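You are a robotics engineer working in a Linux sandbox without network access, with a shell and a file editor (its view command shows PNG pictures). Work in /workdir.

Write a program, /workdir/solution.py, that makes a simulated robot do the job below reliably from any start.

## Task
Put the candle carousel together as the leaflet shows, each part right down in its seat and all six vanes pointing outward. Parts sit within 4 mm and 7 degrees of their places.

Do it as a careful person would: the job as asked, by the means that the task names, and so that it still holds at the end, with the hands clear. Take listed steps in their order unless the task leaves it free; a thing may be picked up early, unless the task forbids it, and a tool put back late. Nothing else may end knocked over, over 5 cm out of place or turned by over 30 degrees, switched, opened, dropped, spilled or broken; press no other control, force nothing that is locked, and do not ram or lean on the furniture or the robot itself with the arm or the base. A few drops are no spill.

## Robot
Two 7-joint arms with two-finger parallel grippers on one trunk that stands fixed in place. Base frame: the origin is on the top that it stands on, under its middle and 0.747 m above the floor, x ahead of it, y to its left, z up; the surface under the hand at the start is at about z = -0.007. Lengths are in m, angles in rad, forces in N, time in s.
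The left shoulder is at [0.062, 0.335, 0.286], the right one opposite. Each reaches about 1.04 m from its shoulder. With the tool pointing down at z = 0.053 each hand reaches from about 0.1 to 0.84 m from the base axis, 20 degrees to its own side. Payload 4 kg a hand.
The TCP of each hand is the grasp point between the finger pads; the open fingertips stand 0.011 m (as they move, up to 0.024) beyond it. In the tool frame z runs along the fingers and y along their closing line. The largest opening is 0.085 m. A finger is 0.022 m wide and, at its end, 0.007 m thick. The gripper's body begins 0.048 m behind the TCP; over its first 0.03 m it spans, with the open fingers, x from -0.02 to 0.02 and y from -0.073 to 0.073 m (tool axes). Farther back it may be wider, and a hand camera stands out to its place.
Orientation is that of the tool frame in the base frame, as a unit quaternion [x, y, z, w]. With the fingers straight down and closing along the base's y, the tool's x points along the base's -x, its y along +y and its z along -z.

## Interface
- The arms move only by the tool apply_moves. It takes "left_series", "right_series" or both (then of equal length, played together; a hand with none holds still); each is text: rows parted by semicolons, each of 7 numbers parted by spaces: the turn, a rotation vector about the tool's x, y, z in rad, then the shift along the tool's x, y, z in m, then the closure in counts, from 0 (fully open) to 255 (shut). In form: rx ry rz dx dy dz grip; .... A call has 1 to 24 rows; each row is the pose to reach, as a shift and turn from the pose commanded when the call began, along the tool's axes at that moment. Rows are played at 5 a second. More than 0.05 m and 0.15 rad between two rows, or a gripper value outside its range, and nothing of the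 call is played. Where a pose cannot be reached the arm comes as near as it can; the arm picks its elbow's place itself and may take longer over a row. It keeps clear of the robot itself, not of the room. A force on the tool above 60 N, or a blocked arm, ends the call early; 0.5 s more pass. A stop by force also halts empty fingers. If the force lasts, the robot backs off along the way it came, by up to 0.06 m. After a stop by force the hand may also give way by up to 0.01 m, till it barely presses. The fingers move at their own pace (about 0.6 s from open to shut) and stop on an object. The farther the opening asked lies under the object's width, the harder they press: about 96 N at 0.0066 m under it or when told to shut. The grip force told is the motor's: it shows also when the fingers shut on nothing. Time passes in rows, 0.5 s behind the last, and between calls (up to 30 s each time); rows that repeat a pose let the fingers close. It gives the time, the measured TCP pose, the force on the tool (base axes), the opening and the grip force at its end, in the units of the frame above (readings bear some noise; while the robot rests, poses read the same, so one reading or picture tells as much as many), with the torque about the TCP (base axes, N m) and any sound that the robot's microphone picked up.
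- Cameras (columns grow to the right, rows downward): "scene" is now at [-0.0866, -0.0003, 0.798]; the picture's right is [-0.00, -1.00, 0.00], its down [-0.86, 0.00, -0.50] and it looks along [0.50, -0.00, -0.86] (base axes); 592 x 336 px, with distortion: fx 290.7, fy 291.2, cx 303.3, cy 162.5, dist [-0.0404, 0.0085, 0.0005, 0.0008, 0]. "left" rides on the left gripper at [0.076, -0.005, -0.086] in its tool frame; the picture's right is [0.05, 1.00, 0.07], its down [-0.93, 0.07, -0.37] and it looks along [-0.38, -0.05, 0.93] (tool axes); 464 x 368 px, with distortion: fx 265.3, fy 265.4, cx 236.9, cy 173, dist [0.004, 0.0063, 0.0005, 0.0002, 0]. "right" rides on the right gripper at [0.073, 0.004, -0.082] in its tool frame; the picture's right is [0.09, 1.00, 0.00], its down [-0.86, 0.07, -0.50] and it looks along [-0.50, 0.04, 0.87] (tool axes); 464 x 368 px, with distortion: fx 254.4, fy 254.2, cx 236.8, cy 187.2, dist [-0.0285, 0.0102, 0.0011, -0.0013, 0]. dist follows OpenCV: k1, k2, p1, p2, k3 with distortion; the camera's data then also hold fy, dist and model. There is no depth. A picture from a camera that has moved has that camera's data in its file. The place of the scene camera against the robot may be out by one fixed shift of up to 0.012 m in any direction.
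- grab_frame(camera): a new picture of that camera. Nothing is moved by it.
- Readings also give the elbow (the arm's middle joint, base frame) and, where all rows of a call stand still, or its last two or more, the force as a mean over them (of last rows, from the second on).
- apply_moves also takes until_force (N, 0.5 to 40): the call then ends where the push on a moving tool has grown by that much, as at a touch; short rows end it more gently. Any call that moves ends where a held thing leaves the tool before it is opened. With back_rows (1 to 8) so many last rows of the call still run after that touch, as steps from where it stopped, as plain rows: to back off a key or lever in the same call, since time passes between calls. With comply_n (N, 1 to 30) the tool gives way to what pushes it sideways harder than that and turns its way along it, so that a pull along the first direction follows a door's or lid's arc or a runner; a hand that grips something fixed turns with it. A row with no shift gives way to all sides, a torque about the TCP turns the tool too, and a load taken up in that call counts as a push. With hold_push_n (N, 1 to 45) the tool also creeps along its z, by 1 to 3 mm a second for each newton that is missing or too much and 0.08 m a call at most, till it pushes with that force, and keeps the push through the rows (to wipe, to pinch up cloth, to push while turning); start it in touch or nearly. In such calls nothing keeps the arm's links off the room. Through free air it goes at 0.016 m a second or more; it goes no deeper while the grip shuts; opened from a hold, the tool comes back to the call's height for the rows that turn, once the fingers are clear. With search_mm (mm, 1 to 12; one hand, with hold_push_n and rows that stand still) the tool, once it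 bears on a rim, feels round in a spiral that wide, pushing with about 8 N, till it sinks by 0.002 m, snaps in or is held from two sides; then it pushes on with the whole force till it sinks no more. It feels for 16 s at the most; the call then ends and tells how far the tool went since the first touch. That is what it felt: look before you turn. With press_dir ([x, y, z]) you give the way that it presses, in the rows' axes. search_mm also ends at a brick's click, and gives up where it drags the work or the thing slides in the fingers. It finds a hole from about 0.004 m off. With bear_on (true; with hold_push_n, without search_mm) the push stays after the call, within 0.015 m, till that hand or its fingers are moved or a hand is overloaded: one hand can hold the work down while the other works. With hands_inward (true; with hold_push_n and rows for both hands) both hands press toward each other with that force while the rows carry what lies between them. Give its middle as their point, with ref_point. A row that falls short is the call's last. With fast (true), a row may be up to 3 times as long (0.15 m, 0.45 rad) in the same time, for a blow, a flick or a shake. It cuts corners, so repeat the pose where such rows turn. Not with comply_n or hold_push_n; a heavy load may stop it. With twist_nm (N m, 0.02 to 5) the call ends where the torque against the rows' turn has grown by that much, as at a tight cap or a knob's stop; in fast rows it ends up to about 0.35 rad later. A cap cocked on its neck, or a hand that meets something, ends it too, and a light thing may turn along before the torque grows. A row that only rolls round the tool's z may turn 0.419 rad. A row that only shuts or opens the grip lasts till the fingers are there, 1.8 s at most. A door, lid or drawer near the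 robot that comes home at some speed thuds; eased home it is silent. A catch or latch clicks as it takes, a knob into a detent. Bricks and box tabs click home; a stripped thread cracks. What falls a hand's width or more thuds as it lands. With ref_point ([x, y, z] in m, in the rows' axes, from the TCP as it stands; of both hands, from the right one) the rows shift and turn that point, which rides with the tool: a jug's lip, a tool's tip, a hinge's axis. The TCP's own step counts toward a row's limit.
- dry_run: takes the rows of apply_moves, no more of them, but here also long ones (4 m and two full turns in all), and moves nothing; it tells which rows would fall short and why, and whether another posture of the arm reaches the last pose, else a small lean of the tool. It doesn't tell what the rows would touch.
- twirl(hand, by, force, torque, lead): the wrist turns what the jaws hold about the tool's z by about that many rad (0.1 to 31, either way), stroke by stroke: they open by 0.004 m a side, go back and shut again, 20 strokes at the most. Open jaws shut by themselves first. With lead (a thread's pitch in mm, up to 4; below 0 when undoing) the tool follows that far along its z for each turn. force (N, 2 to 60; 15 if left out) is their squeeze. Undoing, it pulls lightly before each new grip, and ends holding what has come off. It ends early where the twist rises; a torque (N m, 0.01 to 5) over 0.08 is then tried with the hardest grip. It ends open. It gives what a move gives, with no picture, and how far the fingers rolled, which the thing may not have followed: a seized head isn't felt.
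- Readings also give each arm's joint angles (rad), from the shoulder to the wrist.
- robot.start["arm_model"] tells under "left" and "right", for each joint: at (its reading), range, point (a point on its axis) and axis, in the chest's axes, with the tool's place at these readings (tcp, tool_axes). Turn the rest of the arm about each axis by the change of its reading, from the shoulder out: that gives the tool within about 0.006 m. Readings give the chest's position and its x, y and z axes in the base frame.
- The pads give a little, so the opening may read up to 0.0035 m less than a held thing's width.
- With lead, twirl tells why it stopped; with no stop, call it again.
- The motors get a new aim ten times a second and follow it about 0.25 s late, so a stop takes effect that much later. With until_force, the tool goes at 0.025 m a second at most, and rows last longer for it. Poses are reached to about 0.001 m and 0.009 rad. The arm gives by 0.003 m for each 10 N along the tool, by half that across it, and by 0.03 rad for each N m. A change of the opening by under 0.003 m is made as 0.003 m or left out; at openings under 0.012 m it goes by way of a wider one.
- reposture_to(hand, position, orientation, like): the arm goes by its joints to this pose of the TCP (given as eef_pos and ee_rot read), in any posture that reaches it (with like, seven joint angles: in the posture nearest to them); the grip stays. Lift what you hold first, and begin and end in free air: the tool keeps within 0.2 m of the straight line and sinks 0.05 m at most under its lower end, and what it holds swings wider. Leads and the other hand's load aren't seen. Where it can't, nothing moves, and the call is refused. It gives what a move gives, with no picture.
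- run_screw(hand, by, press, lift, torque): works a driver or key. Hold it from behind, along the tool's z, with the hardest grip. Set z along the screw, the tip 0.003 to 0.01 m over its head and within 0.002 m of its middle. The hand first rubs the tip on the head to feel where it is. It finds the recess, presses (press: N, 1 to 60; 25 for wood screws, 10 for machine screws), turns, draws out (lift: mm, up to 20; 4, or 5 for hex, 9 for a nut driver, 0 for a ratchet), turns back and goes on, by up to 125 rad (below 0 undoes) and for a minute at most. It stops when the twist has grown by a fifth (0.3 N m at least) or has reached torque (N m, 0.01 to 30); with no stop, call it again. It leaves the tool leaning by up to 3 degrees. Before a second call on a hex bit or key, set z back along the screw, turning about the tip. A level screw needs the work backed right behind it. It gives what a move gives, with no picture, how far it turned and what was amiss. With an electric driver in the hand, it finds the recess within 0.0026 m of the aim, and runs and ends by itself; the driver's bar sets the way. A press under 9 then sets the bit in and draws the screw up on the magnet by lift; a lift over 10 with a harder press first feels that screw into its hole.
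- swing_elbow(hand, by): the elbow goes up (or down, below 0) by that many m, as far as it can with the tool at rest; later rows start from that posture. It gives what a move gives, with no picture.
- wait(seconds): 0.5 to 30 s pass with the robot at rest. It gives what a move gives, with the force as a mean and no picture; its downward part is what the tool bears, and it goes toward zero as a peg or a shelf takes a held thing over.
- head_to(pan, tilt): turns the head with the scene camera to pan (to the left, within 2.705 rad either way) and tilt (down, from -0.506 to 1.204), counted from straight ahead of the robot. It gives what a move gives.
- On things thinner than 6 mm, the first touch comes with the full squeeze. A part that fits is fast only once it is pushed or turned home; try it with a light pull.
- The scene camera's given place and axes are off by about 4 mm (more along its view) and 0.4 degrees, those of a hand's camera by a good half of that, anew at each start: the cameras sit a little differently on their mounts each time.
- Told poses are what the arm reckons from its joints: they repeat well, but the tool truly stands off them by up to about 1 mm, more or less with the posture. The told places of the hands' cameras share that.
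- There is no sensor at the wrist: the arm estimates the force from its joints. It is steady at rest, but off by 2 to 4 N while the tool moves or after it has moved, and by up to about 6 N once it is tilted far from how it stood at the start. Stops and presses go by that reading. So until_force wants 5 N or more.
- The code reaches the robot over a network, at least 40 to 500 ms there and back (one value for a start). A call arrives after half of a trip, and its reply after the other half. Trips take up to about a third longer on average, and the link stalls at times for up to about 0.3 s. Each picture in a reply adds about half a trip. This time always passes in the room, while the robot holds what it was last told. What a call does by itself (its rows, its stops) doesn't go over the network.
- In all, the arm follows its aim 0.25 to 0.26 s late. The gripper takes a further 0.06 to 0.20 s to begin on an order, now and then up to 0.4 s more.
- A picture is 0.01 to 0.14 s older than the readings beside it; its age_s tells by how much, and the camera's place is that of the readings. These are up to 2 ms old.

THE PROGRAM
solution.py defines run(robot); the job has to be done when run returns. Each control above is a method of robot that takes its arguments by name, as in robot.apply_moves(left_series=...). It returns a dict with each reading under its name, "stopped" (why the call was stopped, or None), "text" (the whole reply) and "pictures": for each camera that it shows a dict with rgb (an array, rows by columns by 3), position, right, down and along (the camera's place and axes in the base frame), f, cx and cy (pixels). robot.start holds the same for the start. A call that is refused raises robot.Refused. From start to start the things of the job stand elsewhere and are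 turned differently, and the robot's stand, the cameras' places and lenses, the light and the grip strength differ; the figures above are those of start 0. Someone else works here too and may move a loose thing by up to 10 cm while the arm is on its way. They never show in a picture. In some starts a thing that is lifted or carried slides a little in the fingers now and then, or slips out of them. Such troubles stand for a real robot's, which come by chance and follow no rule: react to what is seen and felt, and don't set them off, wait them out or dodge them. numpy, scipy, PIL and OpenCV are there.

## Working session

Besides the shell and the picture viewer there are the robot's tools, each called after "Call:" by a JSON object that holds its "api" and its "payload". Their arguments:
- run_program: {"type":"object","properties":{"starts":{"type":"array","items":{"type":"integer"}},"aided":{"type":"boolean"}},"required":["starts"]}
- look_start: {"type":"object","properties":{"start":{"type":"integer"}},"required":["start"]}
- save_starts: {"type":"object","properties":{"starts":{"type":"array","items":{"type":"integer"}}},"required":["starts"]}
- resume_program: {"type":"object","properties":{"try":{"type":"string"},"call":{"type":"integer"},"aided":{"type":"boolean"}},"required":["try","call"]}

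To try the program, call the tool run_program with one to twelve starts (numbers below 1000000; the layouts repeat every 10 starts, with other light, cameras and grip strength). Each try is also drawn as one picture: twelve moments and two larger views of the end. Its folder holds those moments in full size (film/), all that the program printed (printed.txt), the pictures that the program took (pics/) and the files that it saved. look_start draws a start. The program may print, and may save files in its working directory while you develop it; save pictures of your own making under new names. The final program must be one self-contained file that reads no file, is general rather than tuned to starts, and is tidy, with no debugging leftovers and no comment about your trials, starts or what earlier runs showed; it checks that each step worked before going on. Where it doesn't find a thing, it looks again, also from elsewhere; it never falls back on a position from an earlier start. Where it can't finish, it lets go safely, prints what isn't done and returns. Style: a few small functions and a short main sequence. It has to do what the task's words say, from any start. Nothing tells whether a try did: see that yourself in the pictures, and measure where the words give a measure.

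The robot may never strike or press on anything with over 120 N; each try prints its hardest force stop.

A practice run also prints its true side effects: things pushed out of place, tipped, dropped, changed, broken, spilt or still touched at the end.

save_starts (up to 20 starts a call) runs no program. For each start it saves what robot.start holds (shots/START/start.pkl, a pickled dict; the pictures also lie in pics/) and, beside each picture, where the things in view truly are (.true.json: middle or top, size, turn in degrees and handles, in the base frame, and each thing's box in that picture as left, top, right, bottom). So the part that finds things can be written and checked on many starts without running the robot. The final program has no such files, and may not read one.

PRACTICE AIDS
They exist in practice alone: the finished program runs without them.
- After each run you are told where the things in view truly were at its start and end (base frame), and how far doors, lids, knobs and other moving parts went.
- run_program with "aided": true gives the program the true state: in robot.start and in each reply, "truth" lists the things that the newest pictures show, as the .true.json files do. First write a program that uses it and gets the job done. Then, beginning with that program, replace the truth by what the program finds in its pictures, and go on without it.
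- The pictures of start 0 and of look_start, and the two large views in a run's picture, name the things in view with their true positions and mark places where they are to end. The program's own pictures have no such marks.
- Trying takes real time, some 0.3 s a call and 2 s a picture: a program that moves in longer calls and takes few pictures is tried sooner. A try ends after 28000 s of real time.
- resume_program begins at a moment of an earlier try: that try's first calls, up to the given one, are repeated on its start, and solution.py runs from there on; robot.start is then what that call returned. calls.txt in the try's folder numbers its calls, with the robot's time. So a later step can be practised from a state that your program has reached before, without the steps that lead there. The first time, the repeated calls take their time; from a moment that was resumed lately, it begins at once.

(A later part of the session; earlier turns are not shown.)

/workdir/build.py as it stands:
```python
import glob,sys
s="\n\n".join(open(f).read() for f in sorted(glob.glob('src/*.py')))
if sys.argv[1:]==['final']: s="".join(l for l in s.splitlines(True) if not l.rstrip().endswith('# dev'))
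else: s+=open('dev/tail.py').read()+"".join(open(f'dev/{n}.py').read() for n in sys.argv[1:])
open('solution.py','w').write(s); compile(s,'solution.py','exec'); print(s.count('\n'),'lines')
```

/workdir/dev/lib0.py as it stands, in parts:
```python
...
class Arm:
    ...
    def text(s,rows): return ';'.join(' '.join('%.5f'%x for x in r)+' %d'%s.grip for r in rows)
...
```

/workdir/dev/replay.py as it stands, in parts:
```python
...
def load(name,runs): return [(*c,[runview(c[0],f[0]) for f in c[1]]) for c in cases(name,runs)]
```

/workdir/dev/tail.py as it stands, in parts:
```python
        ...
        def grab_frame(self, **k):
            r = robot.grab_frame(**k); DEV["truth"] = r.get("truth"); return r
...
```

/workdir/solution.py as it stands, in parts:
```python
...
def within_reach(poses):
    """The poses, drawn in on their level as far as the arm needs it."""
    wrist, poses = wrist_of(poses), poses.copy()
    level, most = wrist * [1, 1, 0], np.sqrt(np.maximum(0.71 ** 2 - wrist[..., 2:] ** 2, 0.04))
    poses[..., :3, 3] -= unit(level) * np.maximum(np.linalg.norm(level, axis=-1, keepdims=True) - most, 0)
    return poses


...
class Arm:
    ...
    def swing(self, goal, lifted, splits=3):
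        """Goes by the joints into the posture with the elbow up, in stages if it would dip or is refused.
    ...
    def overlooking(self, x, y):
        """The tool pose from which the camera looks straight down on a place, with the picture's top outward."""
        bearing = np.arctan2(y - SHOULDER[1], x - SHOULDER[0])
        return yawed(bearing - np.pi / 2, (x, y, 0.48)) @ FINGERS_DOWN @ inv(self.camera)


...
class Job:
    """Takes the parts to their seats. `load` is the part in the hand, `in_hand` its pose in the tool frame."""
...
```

Call:
{"api": "run_program", "payload": {"starts": [420,421,422,423,424,425,426,427,428,429]}}

```text
start 420: the program ran to its end; ended at 931 s after 464 calls; force stops 0; side effects: none; picture: runs/062_start420/film.png
truly, at the start (base frame, m): carousel base middle [0.391, -0.154, 0.013], turned 137.0 degrees; turntable middle [0.209, -0.06, 0.066], turned 142.0 degrees; toy fir middle [0.165, 0.245, 0.021], turned 160.0 degrees; toy snowman middle [0.337, 0.068, 0.02], turned -177.0 degrees; turned post middle [0.417, 0.069, 0.055], turned 99.0 degrees; turned post middle [0.374, 0.015, 0.055], turned 115.0 degrees; cross beam middle [0.555, -0.102, -0.002], turned 142.0 degrees; small candle middle [0.259, 0.102, 0.025], turned 96.0 degrees; small candle middle [0.361, 0.183, 0.025], turned 116.0 degrees; small candle middle [0.375, 0.125, 0.025], turned 95.0 degrees; small candle middle [0.316, 0.167, 0.025], turned 140.0 degrees; vane hub middle [0.484, -0.326, 0.005], turned -156.0 degrees; vane middle [0.698, -0.294, 0.013], turned -46.0 degrees; vane middle [0.661, -0.33, 0.013], turned -46.0 degrees; vane middle [0.623, -0.366, 0.013], turned -46.0 degrees; vane middle [0.586, -0.401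, 0.013], turned -46.0 degrees
truly, at the end (base frame, m): carousel base middle [0.391, -0.154, 0.013], turned 137.0 degrees; turntable middle [0.391, -0.153, 0.085], turned 108.0 degrees; toy snowman middle [0.363, -0.163, 0.047], turned 153.0 degrees; turned post middle [0.338, -0.104, 0.071], turned 53.0 degrees; turned post middle [0.444, -0.203, 0.071], turned 75.0 degrees; cross beam middle [0.391, -0.153, 0.124], turned 137.0 degrees; small candle middle [0.374, -0.226, 0.044], turned -20.0 degrees; small candle middle [0.462, -0.132, 0.044], turned 125.0 degrees; small candle middle [0.408, -0.082, 0.044], turned -32.0 degrees; small candle middle [0.321, -0.175, 0.044], turned -119.0 degrees; vane hub middle [0.391, -0.154, 0.153], turned -120.0 degrees; vane middle [0.327, -0.154, 0.164], turned 180.0 degrees; vane middle [0.456, -0.154, 0.164], turned 0.0 degrees; vane middle [0.424, -0.098, 0.164], turned 60.0 degrees; vane middle [0.359, -0.21, 0.163], turned -120.0 degrees; vane middle [0.424, -0.21, 0.163], turned -60.0 degrees

start 421: the program ran to its end; ended at 899 s after 452 calls; force stops 0; side effects: none; picture: runs/062_start421/film.png
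truly, at the start (base frame, m): carousel base middle [0.416, -0.053, 0.018], turned 146.0 degrees; turntable middle [0.205, 0.044, 0.073], turned 164.0 degrees; toy fir middle [0.159, 0.152, 0.027], turned -58.0 degrees; toy snowman middle [0.124, -0.099, 0.026], turned 76.0 degrees; turned post middle [0.332, 0.106, 0.062], turned 157.0 degrees; turned post middle [0.41, 0.163, 0.062], turned 121.0 degrees; cross beam middle [0.538, 0.043, 0.003], turned 143.0 degrees; small candle middle [0.363, 0.151, 0.031], turned 129.0 degrees; small candle middle [0.262, 0.178, 0.031], turned 129.0 degrees; small candle middle [0.327, 0.244, 0.031], turned 141.0 degrees; small candle middle [0.304, 0.159, 0.031], turned 167.0 degrees; vane hub middle [0.528, -0.196, 0.01], turned -47.0 degrees; vane middle [0.768, -0.17, 0.019], turned -46.0 degrees; vane middle [0.729, -0.208, 0.019], turned -46.0 degrees; vane middle [0.69, -0.245, 0.019], turned -46.0 degrees; vane middle [0.651, -0.282, 0.019], turned -46.0 degrees
truly, at the end (base frame, m): carousel base middle [0.416, -0.052, 0.018], turned 146.0 degrees; turntable middle [0.416, -0.052, 0.094], turned 132.0 degrees; toy fir middle [0.44, -0.031, 0.055], turned -50.0 degrees; toy snowman middle [0.392, -0.073, 0.054], turned -32.0 degrees; turned post middle [0.354, -0.01, 0.079], turned 118.0 degrees; turned post middle [0.478, -0.094, 0.079], turned 83.0 degrees; cross beam middle [0.416, -0.052, 0.134], turned 146.0 degrees; small candle middle [0.347, -0.085, 0.05], turned 92.0 degrees; small candle middle [0.41, -0.129, 0.05], turned 27.0 degrees; vane hub middle [0.416, -0.052, 0.164], turned -48.0 degrees; vane middle [0.482, -0.038, 0.175], turned 12.0 degrees; vane middle [0.372, -0.002, 0.175], turned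 132.0 degrees; vane middle [0.351, -0.066, 0.176], turned -168.0 degrees; vane middle [0.437, 0.012, 0.175], turned 72.0 degrees; vane middle [0.461, -0.102, 0.175], turned -48.0 degrees; vane middle [0.395, -0.115, 0.176], turned -108.0 degrees

start 422: the program ran to its end; ended at 940 s after 462 calls; force stops 0; side effects: none; picture: runs/062_start422/film.png
truly, at the start (base frame, m): carousel base middle [0.389, -0.102, 0.014], turned 127.0 degrees; turntable middle [0.198, 0.04, 0.067], turned 150.0 degrees; toy fir middle [0.217, -0.204, 0.023], turned 32.0 degrees; toy snowman middle [0.191, 0.189, 0.022], turned 158.0 degrees; turned post middle [0.325, 0.063, 0.056], turned 142.0 degrees; turned post middle [0.26, 0.144, 0.056], turned 163.0 degrees; cross beam middle [0.565, 0.002, 0.0], turned 117.0 degrees; small candle middle [0.436, 0.146, 0.027], turned 166.0 degrees; small candle middle [0.365, 0.198, 0.027], turned 107.0 degrees; small candle middle [0.334, 0.13, 0.027], turned 165.0 degrees; small candle middle [0.306, 0.245, 0.027], turned 159.0 degrees; vane hub middle [0.488, -0.244, 0.006], turned 172.0 degrees; vane middle [0.727, -0.356, 0.001], turned 33.0 degrees; vane middle [0.716, -0.2, 0.015], turned -44.0 degrees; vane middle [0.68, -0.237, 0.015], turned -44.0 degrees; vane middle [0.644, -0.274, 0.015], turned -44.0 degrees
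truly, at the end (base frame, m): carousel base middle [0.389, -0.102, 0.014], turned 127.0 degrees; turntable middle [0.389, -0.102, 0.087], turned 142.0 degrees; toy fir middle [0.408, -0.078, 0.05], turned -13.0 degrees; toy snowman middle [0.37, -0.125, 0.048], turned 145.0 degrees; turned post middle [0.432, -0.159, 0.073], turned 85.0 degrees; turned post middle [0.346, -0.044, 0.073], turned 169.0 degrees; cross beam middle [0.389, -0.102, 0.125], turned -53.0 degrees; small candle middle [0.462, -0.092, 0.045], turned 85.0 degrees; small candle middle [0.36, -0.17, 0.045], turned 158.0 degrees; small candle middle [0.418, -0.034, 0.045], turned 175.0 degrees; small candle middle [0.316, -0.111, 0.045], turned 51.0 degrees; vane hub middle [0.389, -0.102, 0.154], turned -53.0 degrees; vane middle [0.35, -0.05, 0.164], turned 127.0 degrees; vane middle [0.452, -0.093, 0.166], turned 7.0 degrees; vane middle [0.325, -0.11, 0.164], turned -173.0 degrees; vane middle [0.414, -0.042, 0.165], turned 67.0 degrees

start 423: the program ran to its end; ended at 871 s after 455 calls; force stops 0; side effects: none; picture: runs/062_start423/film.png
truly, at the start (base frame, m): carousel base middle [0.383, -0.082, 0.019], turned -58.0 degrees; turntable middle [0.096, -0.105, 0.076], turned 62.0 degrees; toy fir middle [0.237, 0.193, 0.028], turned 108.0 degrees; toy snowman middle [0.143, 0.045, 0.027], turned -69.0 degrees; turned post middle [0.414, 0.103, 0.064], turned 171.0 degrees; turned post middle [0.228, 0.066, 0.064], turned 142.0 degrees; cross beam middle [0.573, 0.0, 0.004], turned 138.0 degrees; small candle middle [0.258, 0.131, 0.032], turned 165.0 degrees; small candle middle [0.32, 0.142, 0.032], turned 127.0 degrees; small candle middle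 [0.33, 0.101, 0.032], turned 104.0 degrees; small candle middle [0.279, 0.244, 0.032], turned 125.0 degrees; vane hub middle [0.584, -0.161, 0.011], turned -142.0 degrees; vane middle [0.769, -0.173, 0.02], turned -46.0 degrees; vane middle [0.729, -0.211, 0.02], turned -46.0 degrees; vane middle [0.689, -0.249, 0.02], turned -46.0 degrees; vane middle [0.649, -0.288, 0.02], turned -46.0 degrees
truly, at the end (base frame, m): carousel base middle [0.383, -0.082, 0.019], turned -58.0 degrees; turntable middle [0.383, -0.082, 0.097], turned 177.0 degrees; toy fir middle [0.382, -0.114, 0.057], turned 73.0 degrees; toy snowman middle [0.385, -0.049, 0.056], turned 65.0 degrees; turned post middle [0.425, -0.147, 0.082], turned 121.0 degrees; turned post middle [0.343, -0.016, 0.082], turned 138.0 degrees; cross beam middle [0.383, -0.081, 0.138], turned -58.0 degrees; small candle middle [0.462, -0.079, 0.052], turned -178.0 degrees; small candle middle [0.42, -0.012, 0.052], turned 61.0 degrees; small candle middle [0.346, -0.151, 0.052], turned 73.0 degrees; small candle middle [0.304, -0.085, 0.052], turned 106.0 degrees; vane hub middle [0.383, -0.082, 0.169], turned -118.0 degrees; vane middle [0.314, -0.085, 0.181], turned -178.0 degrees; vane middle [0.42, -0.141, 0.18], turned -58.0 degrees; vane middle [0.351, -0.143, 0.18], turned -118.0 degrees; vane middle [0.346, -0.024, 0.181], turned 122.0 degrees

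start 424: the program ran to its end; ended at 1050 s after 528 calls; force stops 0; side effects: none; picture: runs/062_start424/film.png
truly, at the start (base frame, m): carousel base middle [0.449, -0.05, 0.013], turned 154.0 degrees; turntable middle [0.155, -0.133, 0.068], turned -155.0 degrees; toy fir middle [0.187, 0.209, 0.022], turned -134.0 degrees; toy snowman middle [0.281, 0.182, 0.02], turned -28.0 degrees; turned post middle [0.332, 0.051, 0.056], turned 113.0 degrees; turned post middle [0.356, 0.101, 0.056], turned 126.0 degrees; cross beam middle [0.527, 0.083, -0.002], turned -36.0 degrees; small candle middle [0.431, 0.192, 0.026], turned 134.0 degrees; small candle middle [0.373, 0.134, 0.026], turned 110.0 degrees; small candle middle [0.314, 0.217, 0.026], turned 176.0 degrees; small candle middle [0.23, 0.202, 0.026], turned 158.0 degrees; vane hub middle [0.661, -0.071, 0.004], turned -1.0 degrees; vane middle [0.874, -0.235, -0.001], turned -84.0 degrees; vane middle [0.735, -0.175, 0.014], turned -39.0 degrees; vane middle [0.701, -0.217, 0.014], turned -39.0 degrees; vane middle [0.667, -0.258, 0.014], turned -39.0 degrees
truly, at the end (base frame, m): carousel base middle [0.45, -0.05, 0.013], turned 154.0 degrees; turntable middle [0.45, -0.05, 0.088], turned 172.0 degrees; toy fir middle [0.445, -0.081, 0.05], turned -110.0 degrees; toy snowman middle [0.454, -0.019, 0.048], turned 157.0 degrees; turned post middle [0.383, -0.017, 0.073], turned 83.0 degrees; turned post middle [0.517, -0.083, 0.073], turned 91.0 degrees; cross beam middle [0.45, -0.05, 0.128], turned 154.0 degrees; small candle middle [0.386, -0.093, 0.045], turned 72.0 degrees; small candle middle [0.455, -0.127, 0.045], turned -4.0 degrees; small candle middle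 [0.513, -0.007, 0.045], turned 96.0 degrees; small candle middle [0.444, 0.026, 0.045], turned 146.0 degrees; vane hub middle [0.45, -0.05, 0.158], turned 63.0 degrees; vane middle [0.48, 0.009, 0.169], turned 63.0 degrees; vane middle [0.413, 0.005, 0.169], turned 123.0 degrees; vane middle [0.42, -0.11, 0.169], turned -117.0 degrees; vane middle [0.516, -0.046, 0.169], turned 3.0 degrees
beam: a part has been moved
vane: a part had to be laid down anew

start 425: the program ran to its end; ended at 901 s after 466 calls; force stops 0; side effects: none; picture: runs/062_start425/film.png
truly, at the start (base frame, m): carousel base middle [0.34, -0.17, 0.013], turned 118.0 degrees; turntable middle [0.137, -0.064, 0.069], turned -52.0 degrees; toy fir middle [0.059, 0.078, 0.022], turned 149.0 degrees; toy snowman middle [0.129, 0.077, 0.021], turned 95.0 degrees; turned post middle [0.288, 0.035, 0.058], turned 159.0 degrees; turned post middle [0.207, 0.071, 0.058], turned 160.0 degrees; cross beam middle [0.432, -0.01, -0.002], turned -37.0 degrees; small candle middle [0.337, 0.062, 0.026], turned 162.0 degrees; small candle middle [0.263, 0.004, 0.026], turned 104.0 degrees; small candle middle [0.265, 0.066, 0.026], turned 173.0 degrees; small candle middle [0.254, 0.155, 0.026], turned 131.0 degrees; vane hub middle [0.598, -0.117, 0.005], turned -99.0 degrees; vane middle [0.766, -0.225, -0.001], turned -24.0 degrees; vane middle [0.663, -0.244, 0.014], turned -40.0 degrees; vane middle [0.628, -0.286, 0.014], turned -40.0 degrees; vane middle [0.593, -0.329, 0.014], turned -40.0 degrees
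truly, at the end (base frame, m): carousel base middle [0.34, -0.17, 0.013], turned 118.0 degrees; turntable middle [0.34, -0.17, 0.09], turned -2.0 degrees; toy fir middle [0.34, -0.138, 0.051], turned 166.0 degrees; turned post middle [0.303, -0.103, 0.075], turned 174.0 degrees; turned post middle [0.376, -0.238, 0.075], turned 92.0 degrees; cross beam middle [0.34, -0.17, 0.131], turned 118.0 degrees; small candle middle [0.381, -0.104, 0.046], turned 135.0 degrees; small candle middle [0.261, -0.168, 0.046], turned -12.0 degrees; small candle middle [0.298, -0.237, 0.046], turned 50.0 degrees; small candle middle [0.418, -0.173, 0.046], turned 108.0 degrees; vane hub middle [0.339, -0.17, 0.162], turned -59.0 degrees; vane middle [0.304, -0.111, 0.173], turned 121.0 degrees; vane middle [0.408, -0.169, 0.174], turned 1.0 degrees; vane middle [0.271, -0.171, 0.173], turned -179.0 degrees; vane middle [0.373, -0.11, 0.173], turned 61.0 degrees; vane middle [0.375, -0.228, 0.174], turned -59.0 degrees

start 426: the program ran to its end; ended at 878 s after 453 calls; force stops 0; side effects: none; picture: runs/062_start426/film.png
truly, at the start (base frame, m): carousel base middle [0.414, -0.212, 0.011], turned -9.0 degrees; turntable middle [0.191, -0.073, 0.065], turned -1.0 degrees; toy fir middle [0.158, 0.077, 0.02], turned 135.0 degrees; toy snowman middle [0.259, 0.079, 0.019], turned 9.0 degrees; turned post middle [0.285, 0.022, 0.054], turned 121.0 degrees; turned post middle [0.212, 0.043, 0.054], turned 168.0 degrees; cross beam middle [0.443, 0.025, -0.004], turned -34.0 degrees; small candle middle [0.399, -0.003, 0.024], turned 161.0 degrees; small candle middle [0.311, 0.073, 0.024], turned 121.0 degrees; small candle middle [0.189, 0.132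, 0.024], turned 157.0 degrees; small candle middle [0.079, 0.149, 0.024], turned 165.0 degrees; vane hub middle [0.563, -0.074, 0.003], turned -149.0 degrees; vane middle [0.773, -0.219, 0.012], turned -45.0 degrees; vane middle [0.736, -0.257, 0.012], turned -45.0 degrees; vane middle [0.698, -0.294, 0.012], turned -45.0 degrees; vane middle [0.661, -0.332, 0.012], turned -45.0 degrees
truly, at the end (base frame, m): carousel base middle [0.413, -0.213, 0.011], turned -9.0 degrees; turntable middle [0.414, -0.212, 0.085], turned -17.0 degrees; toy fir middle [0.422, -0.183, 0.047], turned 125.0 degrees; toy snowman middle [0.404, -0.243, 0.046], turned 175.0 degrees; turned post middle [0.487, -0.225, 0.071], turned 92.0 degrees; turned post middle [0.34, -0.201, 0.071], turned 121.0 degrees; cross beam middle [0.414, -0.213, 0.125], turned -9.0 degrees; small candle middle [0.461, -0.154, 0.043], turned 131.0 degrees; small candle middle [0.441, -0.284, 0.043], turned 31.0 degrees; small candle middle [0.366, -0.272, 0.043], turned 95.0 degrees; small candle middle [0.386, -0.142, 0.043], turned -111.0 degrees; vane hub middle [0.414, -0.213, 0.155], turned -128.0 degrees; vane middle [0.455, -0.16, 0.166], turned 52.0 degrees; vane middle [0.373, -0.265, 0.166], turned -128.0 degrees; vane middle [0.479, -0.222, 0.165], turned -8.0 degrees; vane middle [0.439, -0.274, 0.166], turned -68.0 degrees

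start 427: the program ran to its end; ended at 893 s after 463 calls; force stops 0; side effects: none; picture: runs/062_start427/film.png
truly, at the start (base frame, m): carousel base middle [0.38, -0.15, 0.014], turned 166.0 degrees; turntable middle [0.14, -0.052, 0.069], turned 156.0 degrees; toy fir middle [0.337, 0.19, 0.023], turned -82.0 degrees; toy snowman middle [0.079, 0.129, 0.022], turned -108.0 degrees; turned post middle [0.259, -0.019, 0.057], turned 139.0 degrees; turned post middle [0.286, 0.048, 0.057], turned 155.0 degrees; cross beam middle [0.467, -0.012, 0.0], turned 140.0 degrees; small candle middle [0.359, 0.079, 0.027], turned 121.0 degrees; small candle middle [0.251, 0.082, 0.027], turned 107.0 degrees; small candle middle [0.149, 0.133, 0.027], turned 110.0 degrees; small candle middle [0.211, 0.159, 0.027], turned 151.0 degrees; vane hub middle [0.624, -0.107, 0.006], turned 154.0 degrees; vane middle [0.723, -0.257, 0.015], turned -42.0 degrees; vane middle [0.687, -0.296, 0.015], turned -42.0 degrees; vane middle [0.652, -0.335, 0.015], turned -42.0 degrees; vane middle [0.616, -0.374, 0.015], turned -42.0 degrees
truly, at the end (base frame, m): carousel base middle [0.38, -0.151, 0.014], turned 166.0 degrees; turntable middle [0.38, -0.151, 0.088], turned 176.0 degrees; toy fir middle [0.382, -0.12, 0.051], turned -9.0 degrees; toy snowman middle [0.378, -0.182, 0.049], turned 16.0 degrees; turned post middle [0.308, -0.133, 0.074], turned 120.0 degrees; turned post middle [0.451, -0.169, 0.074], turned 119.0 degrees; cross beam middle [0.38, -0.151, 0.128], turned 166.0 degrees; small candle middle [0.327, -0.205, 0.046], turned 58.0 degrees; small candle middle [0.359, -0.079, 0.046], turned 99.0 degrees; small candle middle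 [0.4, -0.224, 0.046], turned -33.0 degrees; small candle middle [0.432, -0.097, 0.046], turned 100.0 degrees; vane hub middle [0.38, -0.151, 0.158], turned 180.0 degrees; vane middle [0.314, -0.151, 0.168], turned 180.0 degrees; vane middle [0.445, -0.151, 0.169], turned 0.0 degrees; vane middle [0.346, -0.208, 0.169], turned -120.0 degrees; vane middle [0.412, -0.094, 0.169], turned 60.0 degrees

start 428: the program ran to its end; ended at 991 s after 467 calls; force stops 0; side effects: none; picture: runs/062_start428/film.png
truly, at the start (base frame, m): carousel base middle [0.403, -0.11, 0.011], turned 148.0 degrees; turntable middle [0.185, -0.07, 0.068], turned 32.0 degrees; toy fir middle [0.107, 0.252, 0.021], turned 100.0 degrees; toy snowman middle [0.238, 0.11, 0.019], turned -120.0 degrees; turned post middle [0.275, 0.047, 0.056], turned 177.0 degrees; turned post middle [0.187, 0.054, 0.056], turned 153.0 degrees; cross beam middle [0.475, 0.034, -0.004], turned 150.0 degrees; small candle middle [0.341, 0.09, 0.025], turned 120.0 degrees; small candle middle [0.298, 0.126, 0.025], turned 148.0 degrees; small candle middle [0.191, 0.116, 0.025], turned 123.0 degrees; small candle middle [0.24, 0.17, 0.025], turned 112.0 degrees; vane hub middle [0.619, -0.076, 0.003], turned -16.0 degrees; vane middle [0.842, -0.249, -0.003], turned -28.0 degrees; vane middle [0.721, -0.243, 0.012], turned -43.0 degrees; vane middle [0.684, -0.283, 0.012], turned -43.0 degrees; vane middle [0.646, -0.323, 0.012], turned -43.0 degrees
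truly, at the end (base frame, m): carousel base middle [0.403, -0.11, 0.011], turned 148.0 degrees; turntable middle [0.403, -0.109, 0.088], turned 22.0 degrees; toy fir middle [0.391, -0.08, 0.049], turned -94.0 degrees; toy snowman middle [0.416, -0.139, 0.048], turned 158.0 degrees; turned post middle [0.468, -0.149, 0.073], turned 139.0 degrees; turned post middle [0.338, -0.07, 0.073], turned 112.0 degrees; cross beam middle [0.404, -0.109, 0.129], turned 148.0 degrees; small candle middle [0.405, -0.032, 0.044], turned 86.0 degrees; small candle middle [0.335, -0.147, 0.044], turned 100.0 degrees; small candle middle [0.401, -0.188, 0.044], turned 116.0 degrees; small candle middle [0.472, -0.072, 0.044], turned 17.0 degrees; vane hub middle [0.403, -0.109, 0.16], turned -1.0 degrees; vane middle [0.37, -0.05, 0.171], turned 119.0 degrees; vane middle [0.368, -0.168, 0.171], turned -121.0 degrees; vane middle [0.471, -0.111, 0.172], turned -1.0 degrees; vane middle [0.436, -0.169, 0.171], turned -61.0 degrees

start 429: the program ran to its end; ended at 874 s after 454 calls; force stops 0; side effects: none; picture: runs/062_start429/film.png
truly, at the start (base frame, m): carousel base middle [0.429, -0.122, 0.015], turned 156.0 degrees; turntable middle [0.126, -0.087, 0.07], turned 105.0 degrees; toy fir middle [0.392, 0.073, 0.024], turned 45.0 degrees; toy snowman middle [0.427, 0.164, 0.022], turned 35.0 degrees; turned post middle [0.441, 0.1, 0.058], turned 134.0 degrees; turned post middle [0.22, 0.027, 0.058], turned 113.0 degrees; cross beam middle [0.55, 0.02, 0.0], turned 132.0 degrees; small candle middle [0.473, 0.147, 0.028], turned 134.0 degrees; small candle middle [0.29, 0.055, 0.028], turned 130.0 degrees; small candle middle [0.367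, 0.213, 0.028], turned 162.0 degrees; small candle middle [0.319, 0.229, 0.028], turned 96.0 degrees; vane hub middle [0.652, -0.087, 0.006], turned -142.0 degrees; vane middle [0.768, -0.213, 0.016], turned -49.0 degrees; vane middle [0.727, -0.248, 0.015], turned -49.0 degrees; vane middle [0.686, -0.283, 0.016], turned -49.0 degrees; vane middle [0.645, -0.318, 0.015], turned -49.0 degrees
truly, at the end (base frame, m): carousel base middle [0.429, -0.122, 0.015], turned 156.0 degrees; turntable middle [0.43, -0.122, 0.09], turned 119.0 degrees; toy fir middle [0.457, -0.107, 0.052], turned 179.0 degrees; toy snowman middle [0.401, -0.138, 0.05], turned 41.0 degrees; turned post middle [0.361, -0.092, 0.076], turned 114.0 degrees; turned post middle [0.498, -0.153, 0.076], turned 75.0 degrees; cross beam middle [0.43, -0.123, 0.131], turned 156.0 degrees; small candle middle [0.367, -0.167, 0.047], turned -83.0 degrees; small candle middle [0.437, -0.199, 0.047], turned 22.0 degrees; small candle middle [0.422, -0.045, 0.047], turned 123.0 degrees; small candle middle [0.492, -0.077, 0.047], turned 57.0 degrees; vane hub middle [0.429, -0.122, 0.161], turned -113.0 degrees; vane middle [0.496, -0.114, 0.173], turned 7.0 degrees; vane middle [0.389, -0.068, 0.171], turned 127.0 degrees; vane middle [0.362, -0.13, 0.171], turned -173.0 degrees; vane middle [0.469, -0.176, 0.173], turned -53.0 degrees
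```

```bash
cd /workdir && python - <<'E'
import glob
from PIL import Image
W=Image.new('RGB',(5*400,2*317))
for i,n in enumerate(range(420,430)):
    f=sorted(glob.glob(f'runs/062_start{n}/pics/*_right.png'))[-1]
    W.paste(Image.open(f).resize((400,317)),((i%5)*400,(i//5)*317))
W.save('v/ends062.png')
E
cat >> solution.py <<'E'


def run(robot):
    seen = {}
    def note(reply):
        for t in reply.get("truth") or []:
            if not any(n == t["name"] and np.linalg.norm(np.subtract(c, t["centre"])) < 0.01 for n, c in seen):
                seen[t["name"], tuple(t["centre"])] = t
        return reply
    note(robot.grab_frame(camera="scene"))
    robot.start["pictures"] = note(robot.grab_frame(camera="right"))["pictures"]
    job = Job(robot)
    c = np.array([c for n, c in seen if n == "carousel base"][0])
    for dx, dy in ((0.2, -0.15), (0.2, 0.15), (-0.1, 0.2), (-0.1, -0.1)):
        job.arm.swing(within_reach(job.arm.overlooking(c[0] + dx, c[1] + dy)), job.above_all)
        note(robot.grab_frame(camera="right"))
    for name in sorted({n for n, _ in seen}):
        out = []
        for (n, p), t in seen.items():
            if n == name:
                d = np.subtract(p, c) * 1e3
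                out.append("r%.1f z%.1f" % (np.hypot(*d[:2]), d[2]) + (" off%.1fdeg" % ((t["yaw"] - np.degrees(np.arctan2(d[1], d[0])) + 180) % 360 - 180)) * (n == "vane"))
        print(name, len(out), "|".join(out))
E
```

```text
(no output)
```

View /workdir/v/ends062.png

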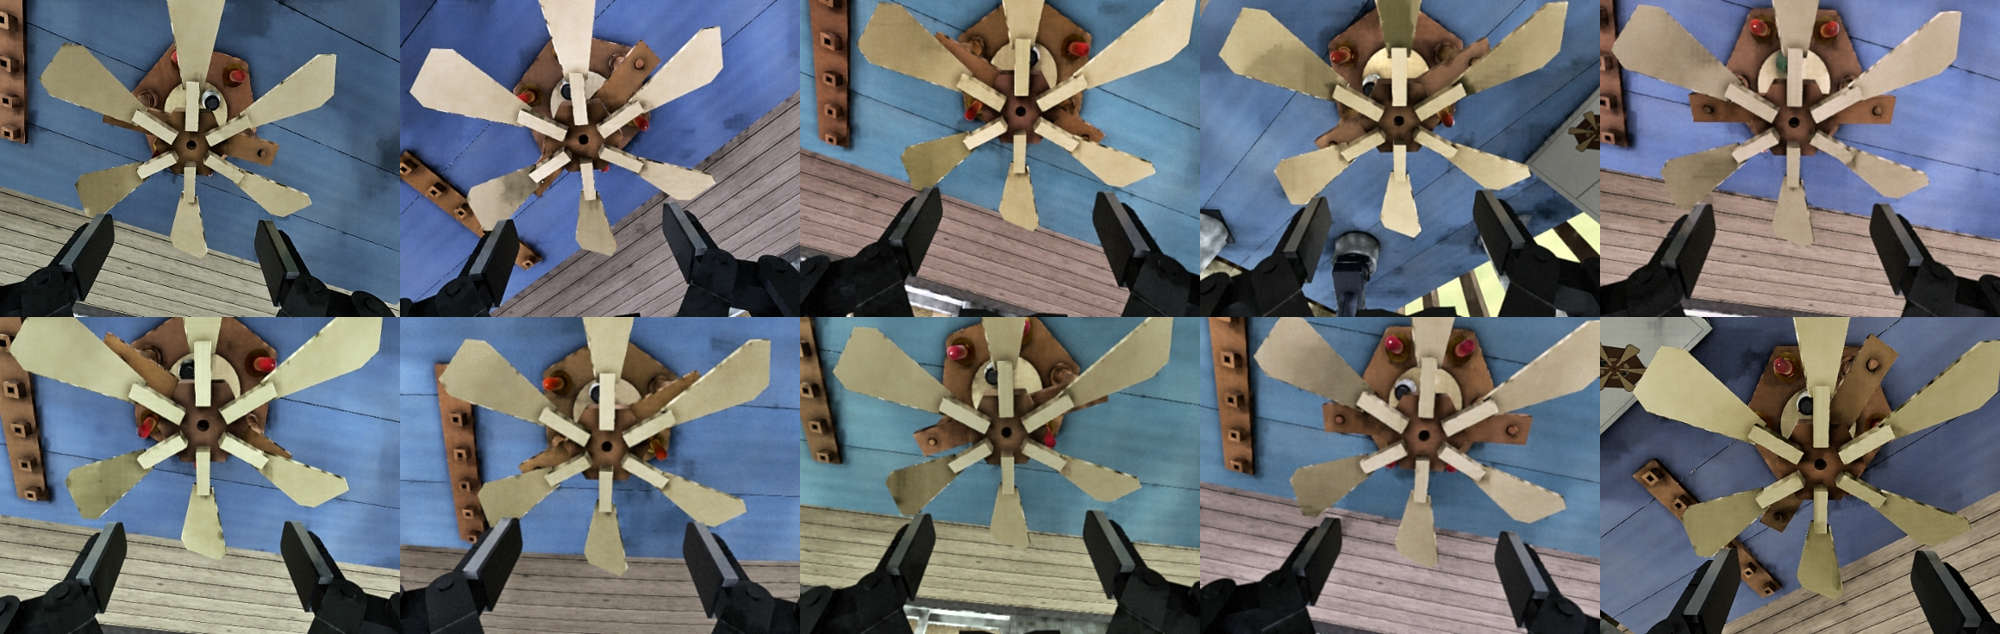

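Call:
{"api": "resume_program", "payload": {"try": "062_start420", "call": 464, "aided": true}}

```text
start 420: the program ran to its end; ended at 942 s after 10 calls; force stops 0; side effects: none; picture: runs/063_start420/film.png
truly, at the start (base frame, m): carousel base middle [0.391, -0.154, 0.013], turned 137.0 degrees; turntable middle [0.209, -0.06, 0.066], turned 142.0 degrees; toy fir middle [0.165, 0.245, 0.021], turned 160.0 degrees; toy snowman middle [0.337, 0.068, 0.02], turned -177.0 degrees; turned post middle [0.417, 0.069, 0.055], turned 99.0 degrees; turned post middle [0.374, 0.015, 0.055], turned 115.0 degrees; cross beam middle [0.555, -0.102, -0.002], turned 142.0 degrees; small candle middle [0.259, 0.102, 0.025], turned 96.0 degrees; small candle middle [0.361, 0.183, 0.025], turned 116.0 degrees; small candle middle [0.375, 0.125, 0.025], turned 95.0 degrees; small candle middle [0.316, 0.167, 0.025], turned 140.0 degrees; vane hub middle [0.484, -0.326, 0.005], turned -156.0 degrees; vane middle [0.698, -0.294, 0.013], turned -46.0 degrees; vane middle [0.661, -0.33, 0.013], turned -46.0 degrees; vane middle [0.623, -0.366, 0.013], turned -46.0 degrees; vane middle [0.586, -0.401, 0.013], turned -46.0 degrees
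truly, at the end (base frame, m): carousel base middle [0.391, -0.154, 0.013], turned 137.0 degrees; turntable middle [0.391, -0.153, 0.085], turned 108.0 degrees; toy snowman middle [0.363, -0.163, 0.047], turned 153.0 degrees; turned post middle [0.338, -0.104, 0.071], turned 53.0 degrees; turned post middle [0.444, -0.203, 0.071], turned 75.0 degrees; cross beam middle [0.391, -0.153, 0.124], turned 137.0 degrees; small candle middle [0.374, -0.226, 0.044], turned -20.0 degrees; small candle middle [0.462, -0.132, 0.044], turned 125.0 degrees; small candle middle [0.408, -0.082, 0.044], turned -32.0 degrees; small candle middle [0.321, -0.175, 0.044], turned -119.0 degrees; vane hub middle [0.391, -0.154, 0.153], turned -120.0 degrees; vane middle [0.327, -0.154, 0.164], turned 180.0 degrees; vane middle [0.456, -0.154, 0.164], turned 0.0 degrees; vane middle [0.424, -0.098, 0.164], turned 60.0 degrees; vane middle [0.359, -0.21, 0.163], turned -120.0 degrees; vane middle [0.424, -0.21, 0.163], turned -60.0 degrees
carousel base 1 r0.0 z0.0
cross beam 1 r1.0 z111.0
small candle 4 r74.0 z31.0|r74.3 z31.0|r74.0 z31.0|r73.1 z31.0
toy fir 1 r30.7 z35.0
toy snowman 1 r29.4 z34.0
turned post 2 r72.9 z58.0|r72.2 z58.0
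turntable 1 r1.0 z72.0
vane 5 r64.0 z151.0 off0.0deg|r65.0 z151.0 off0.0deg|r65.0 z151.0 off0.5deg|r64.5 z150.0 off-0.3deg|r65.0 z150.0 off-0.5deg
vane hub 1 r0.0 z140.0
```

Call:
{"api": "resume_program", "payload": {"try": "062_start421", "call": 452, "aided": true}}

```text
start 421: the program ran to its end; ended at 910 s after 10 calls; force stops 0; side effects: none; picture: runs/064_start421/film.png
truly, at the start (base frame, m): carousel base middle [0.416, -0.053, 0.018], turned 146.0 degrees; turntable middle [0.205, 0.044, 0.073], turned 164.0 degrees; toy fir middle [0.159, 0.152, 0.027], turned -58.0 degrees; toy snowman middle [0.124, -0.099, 0.026], turned 76.0 degrees; turned post middle [0.332, 0.106, 0.062], turned 157.0 degrees; turned post middle [0.41, 0.163, 0.062], turned 121.0 degrees; cross beam middle [0.538, 0.043, 0.003], turned 143.0 degrees; small candle middle [0.363, 0.151, 0.031], turned 129.0 degrees; small candle middle [0.262, 0.178, 0.031], turned 129.0 degrees; small candle middle [0.327, 0.244, 0.031], turned 141.0 degrees; small candle middle [0.304, 0.159, 0.031], turned 167.0 degrees; vane hub middle [0.528, -0.196, 0.01], turned -47.0 degrees; vane middle [0.768, -0.17, 0.019], turned -46.0 degrees; vane middle [0.729, -0.208, 0.019], turned -46.0 degrees; vane middle [0.69, -0.245, 0.019], turned -46.0 degrees; vane middle [0.651, -0.282, 0.019], turned -46.0 degrees
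truly, at the end (base frame, m): carousel base middle [0.416, -0.052, 0.018], turned 146.0 degrees; turntable middle [0.416, -0.052, 0.094], turned 132.0 degrees; toy snowman middle [0.392, -0.073, 0.054], turned -32.0 degrees; turned post middle [0.354, -0.01, 0.079], turned 118.0 degrees; turned post middle [0.478, -0.094, 0.079], turned 83.0 degrees; cross beam middle [0.416, -0.052, 0.134], turned 146.0 degrees; small candle middle [0.347, -0.085, 0.05], turned 92.0 degrees; small candle middle [0.422, 0.025, 0.05], turned 48.0 degrees; small candle middle [0.41, -0.129, 0.05], turned 27.0 degrees; vane hub middle [0.416, -0.052, 0.164], turned -48.0 degrees; vane middle [0.482, -0.038, 0.175], turned 12.0 degrees; vane middle [0.372, -0.002, 0.175], turned 132.0 degrees; vane middle [0.351, -0.066, 0.176], turned -168.0 degrees; vane middle [0.437, 0.012, 0.175], turned 72.0 degrees; vane middle [0.461, -0.102, 0.175], turned -48.0 degrees; vane middle [0.395, -0.115, 0.176], turned -108.0 degrees
carousel base 1 r0.0 z0.0
cross beam 1 r0.0 z116.0
small candle 4 r76.5 z32.0|r77.2 z32.0|r77.2 z32.0|r76.9 z32.0
toy fir 1 r31.9 z37.0
toy snowman 1 r31.9 z36.0
turned post 2 r74.9 z61.0|r74.9 z61.0
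turntable 1 r0.0 z76.0
vane 6 r67.5 z157.0 off0.0deg|r66.6 z157.0 off0.7deg|r66.5 z158.0 off-0.2deg|r67.4 z157.0 off0.2deg|r67.3 z157.0 off0.0deg|r66.4 z158.0 off0.4deg
vane hub 1 r0.0 z146.0
```

Call:
{"api": "resume_program", "payload": {"try": "062_start425", "call": 466, "aided": true}}

```text
refused: call: 1 to 465 in that try
```

```bash
cd /workdir && python build.py final && md5sum solution.py runs/062_start429/solution.py
```

```text
1433 lines
f9c39e19f0e4ee3072af49d03b4f05ab  solution.py
f9c39e19f0e4ee3072af49d03b4f05ab  runs/062_start429/solution.py
```

```bash
cd /workdir && cat >> solution.py <<'E'


def run(robot):
    seen = set()
    def note(reply):
        seen.update(tuple(t["centre"]) for t in reply.get("truth") or [] if t["name"] == "toy snowman")
        return reply
    note(robot.grab_frame(camera="scene"))
    robot.start["pictures"] = note(robot.grab_frame(camera="right"))["pictures"]
    job = Job(robot)
    for x, y in ((0.54, -0.32), (0.3, -0.4), (0.22, -0.2)):
        job.arm.swing(within_reach(job.arm.overlooking(x, y)), job.above_all)
        note(robot.grab_frame(camera="right"))
    print("snowman", seen)
E
tail -3 runs/062_start425/calls.txt
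```

```text
463 891.5 s grab_frame
464 892.8 s apply_moves
465 901.2 s reposture_to
```

Call:
{"api": "resume_program", "payload": {"try": "062_start425", "call": 465, "aided": true}}

```text
start 425: the program ran to its end; ended at 909 s after 8 calls; force stops 0; side effects: none; picture: runs/065_start425/film.png
truly, at the start (base frame, m): carousel base middle [0.34, -0.17, 0.013], turned 118.0 degrees; turntable middle [0.137, -0.064, 0.069], turned -52.0 degrees; toy fir middle [0.059, 0.078, 0.022], turned 149.0 degrees; toy snowman middle [0.129, 0.077, 0.021], turned 95.0 degrees; turned post middle [0.288, 0.035, 0.058], turned 159.0 degrees; turned post middle [0.207, 0.071, 0.058], turned 160.0 degrees; cross beam middle [0.432, -0.01, -0.002], turned -37.0 degrees; small candle middle [0.337, 0.062, 0.026], turned 162.0 degrees; small candle middle [0.263, 0.004, 0.026], turned 104.0 degrees; small candle middle [0.265, 0.066, 0.026], turned 173.0 degrees; small candle middle [0.254, 0.155, 0.026], turned 131.0 degrees; vane hub middle [0.598, -0.117, 0.005], turned -99.0 degrees; vane middle [0.766, -0.225, -0.001], turned -24.0 degrees; vane middle [0.663, -0.244, 0.014], turned -40.0 degrees; vane middle [0.628, -0.286, 0.014], turned -40.0 degrees; vane middle [0.593, -0.329, 0.014], turned -40.0 degrees
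truly, at the end (base frame, m): carousel base middle [0.34, -0.17, 0.013], turned 118.0 degrees; turntable middle [0.34, -0.17, 0.09], turned -2.0 degrees; toy fir middle [0.341, -0.138, 0.051], turned 165.0 degrees; toy snowman middle [0.338, -0.202, 0.049], turned -51.0 degrees; turned post middle [0.303, -0.103, 0.075], turned 174.0 degrees; turned post middle [0.376, -0.238, 0.075], turned 92.0 degrees; cross beam middle [0.34, -0.17, 0.131], turned 118.0 degrees; small candle middle [0.381, -0.104, 0.046], turned 135.0 degrees; small candle middle [0.261, -0.168, 0.046], turned -12.0 degrees; small candle middle [0.298, -0.237, 0.046], turned 50.0 degrees; small candle middle [0.418, -0.173, 0.046], turned 108.0 degrees; vane hub middle [0.339, -0.17, 0.162], turned -59.0 degrees; vane middle [0.304, -0.111, 0.172], turned 121.0 degrees; vane middle [0.427, -0.101, 0.013], turned -125.0 degrees; vane middle [0.271, -0.17, 0.172], turned -179.0 degrees; vane middle [0.373, -0.11, 0.173], turned 61.0 degrees
snowman {(0.338, -0.202, 0.049)}
```

```bash
cd /workdir && python build.py final && md5sum solution.py runs/062_start429/solution.py && grep -c '^def run' solution.py && tail -12 solution.py && grep -niE '#.*(start [0-9]|run [0-9]|earlier run|debug)' solution.py | wc -l
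```

```text
1433 lines
f9c39e19f0e4ee3072af49d03b4f05ab  solution.py
f9c39e19f0e4ee3072af49d03b4f05ab  runs/062_start429/solution.py
1
            self.cross_to(self.arm.overlooking(*SURVEY[0]))


def run(robot):
    park_left_hand(robot)
    job = Job(robot)
    try:
        for name in job.scene.undone():
            job.mount(name)
    except Trouble as trouble:
        print(f"Stopped: {trouble}. Not in place: {', '.join(job.scene.undone())}.")
    job.withdraw()
0
```

```bash
cd /workdir && tail -9 runs/065_start425/calls.txt; ls runs/065_start425/pics runs/065_start425/film | tr '\n' ' '; python - <<'E'
import glob,json
from PIL import Image,ImageDraw
fs=sorted(glob.glob('runs/065_start425/pics/*.png'))
W=Image.new('RGB',(3*592,2*368))
for i,f in enumerate(fs[:6]):
    im=Image.open(f).convert('RGB'); ImageDraw.Draw(im).text((3,3),f[-13:],fill='yellow'); W.paste(im,((i%3)*592,(i//3)*368))
    j=json.load(open(f[:-3]+'json')); print(f[-13:],j['position'],j['along'],j['right'])
W.save('v/s.png')
E
```

```text
465 900.5 s reposture_to
466 900.5 s grab_frame
467 900.6 s grab_frame
468 902.9 s reposture_to
469 902.9 s grab_frame
470 905.9 s reposture_to
471 906.0 s grab_frame
472 909.2 s reposture_to
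473 909.2 s grab_frame
runs/065_start425/film: 00_0s.png 01_28s.png 02_68s.png 03_149s.png 04_193s.png 05_240s.png 06_306s.png 07_379s.png 08_473s.png 09_650s.png 10_806s.png 11_909s.png  runs/065_start425/pics: 513_scene.json 513_scene.png 514_right.json 514_right.png 516_right.json 516_right.png 518_right.json 518_right.png 520_right.json 520_right.png 513_scene.png [-0.0906, -0.0193, 0.7967] [0.4683, -0.1299, -0.874] [-0.2673, -0.9636, 0.0]
514_right.png [0.4508, -0.4197, 0.4797] [-0.0018, -0.0, -1.0] [-0.2215, -0.9752, 0.0005]
516_right.png [0.54, -0.321, 0.4801] [-0.0033, 0.003, -1.0] [0.0197, -0.9998, -0.0031]
518_right.png [0.3008, -0.4001, 0.48] [0.0034, 0.0023, -1.0] [-0.2764, -0.961, -0.0032]
520_right.png [0.2205, -0.1997, 0.4801] [0.0004, -0.0043, -1.0] [0.6275, -0.7785, 0.0036]
```

View /workdir/v/s.png

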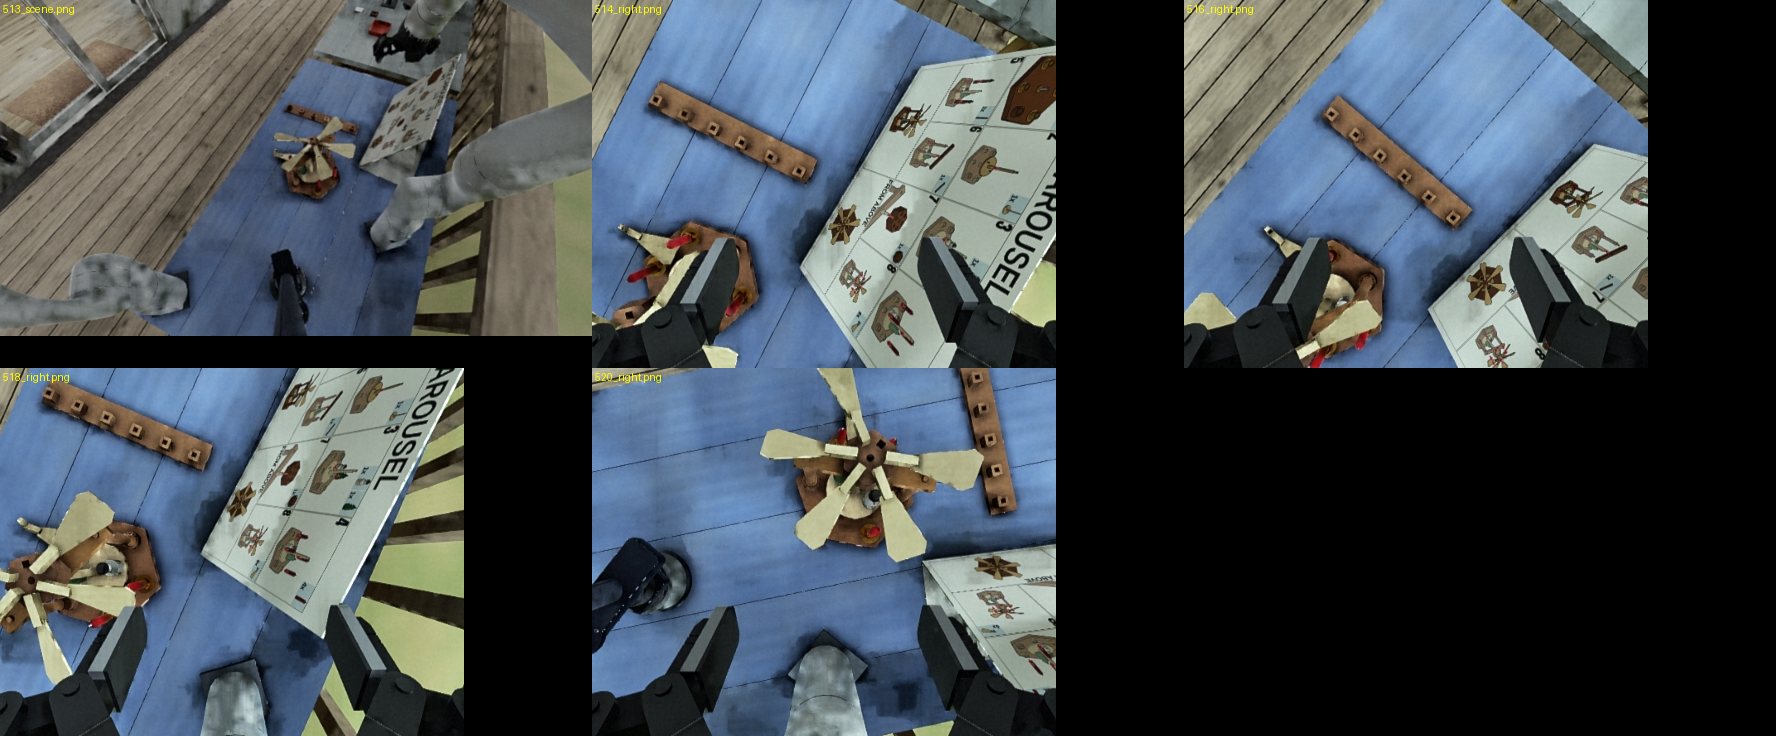

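View /workdir/runs/065_start425/film.png

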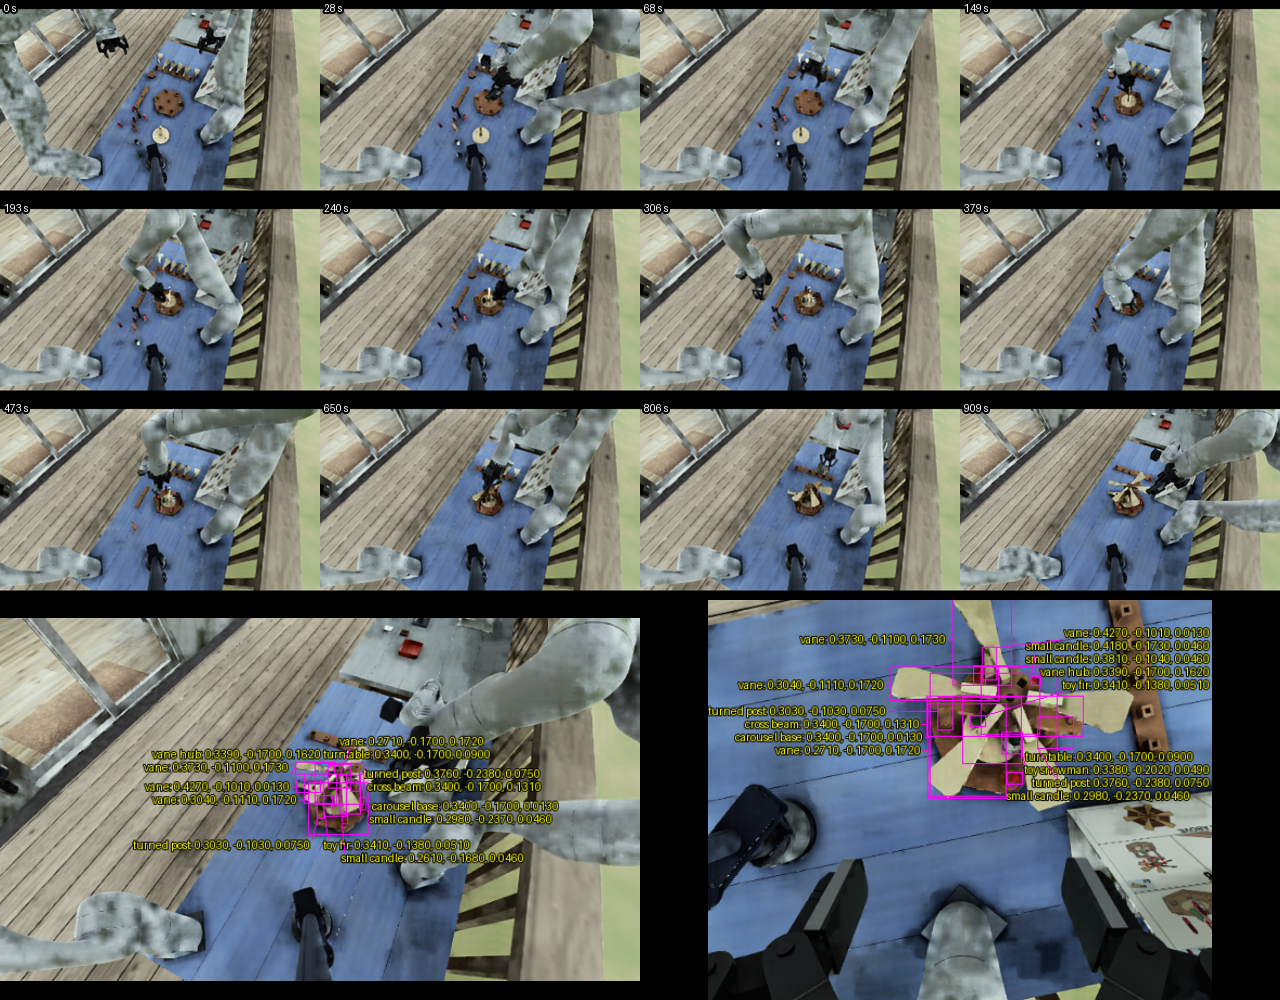

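```bash
cd /workdir && python - <<'E'
import glob,json,numpy as np
from PIL import Image,ImageDraw
B={420:(.391,-.154),421:(.416,-.052),422:(.389,-.102),423:(.383,-.082),424:(.45,-.05),425:(.34,-.17),426:(.414,-.213),427:(.38,-.151),428:(.403,-.11),429:(.429,-.122)}
W=Image.new('RGB',(5*380,2*380))
for i,(n,b) in enumerate(B.items()):
    im=Image.open(sorted(glob.glob(f'runs/062_start{n}/film/11_*.png'))[0]).convert('RGB')
    j=json.load(open(f'runs/062_start{n}/pics/000_scene.json')); k=im.width/592
    d=np.array([*b,.14])-j['position']; z=d@j['along']
    u,v=k*(j['cx']+j['f']*(d@j['right'])/z),k*(j['cy']+j['f']*(d@j['down'])/z); r=62*k
    c=im.crop((int(u-r),int(v-r),int(u+r),int(v+r))).resize((380,380),Image.BICUBIC); ImageDraw.Draw(c).text((3,3),str(n),fill='yellow'); W.paste(c,((i%5)*380,(i//5)*380))
W.save('v/s.png')
E
md5sum solution.py runs/062_start425/solution.py
```

```text
f9c39e19f0e4ee3072af49d03b4f05ab  solution.py
f9c39e19f0e4ee3072af49d03b4f05ab  runs/062_start425/solution.py
```

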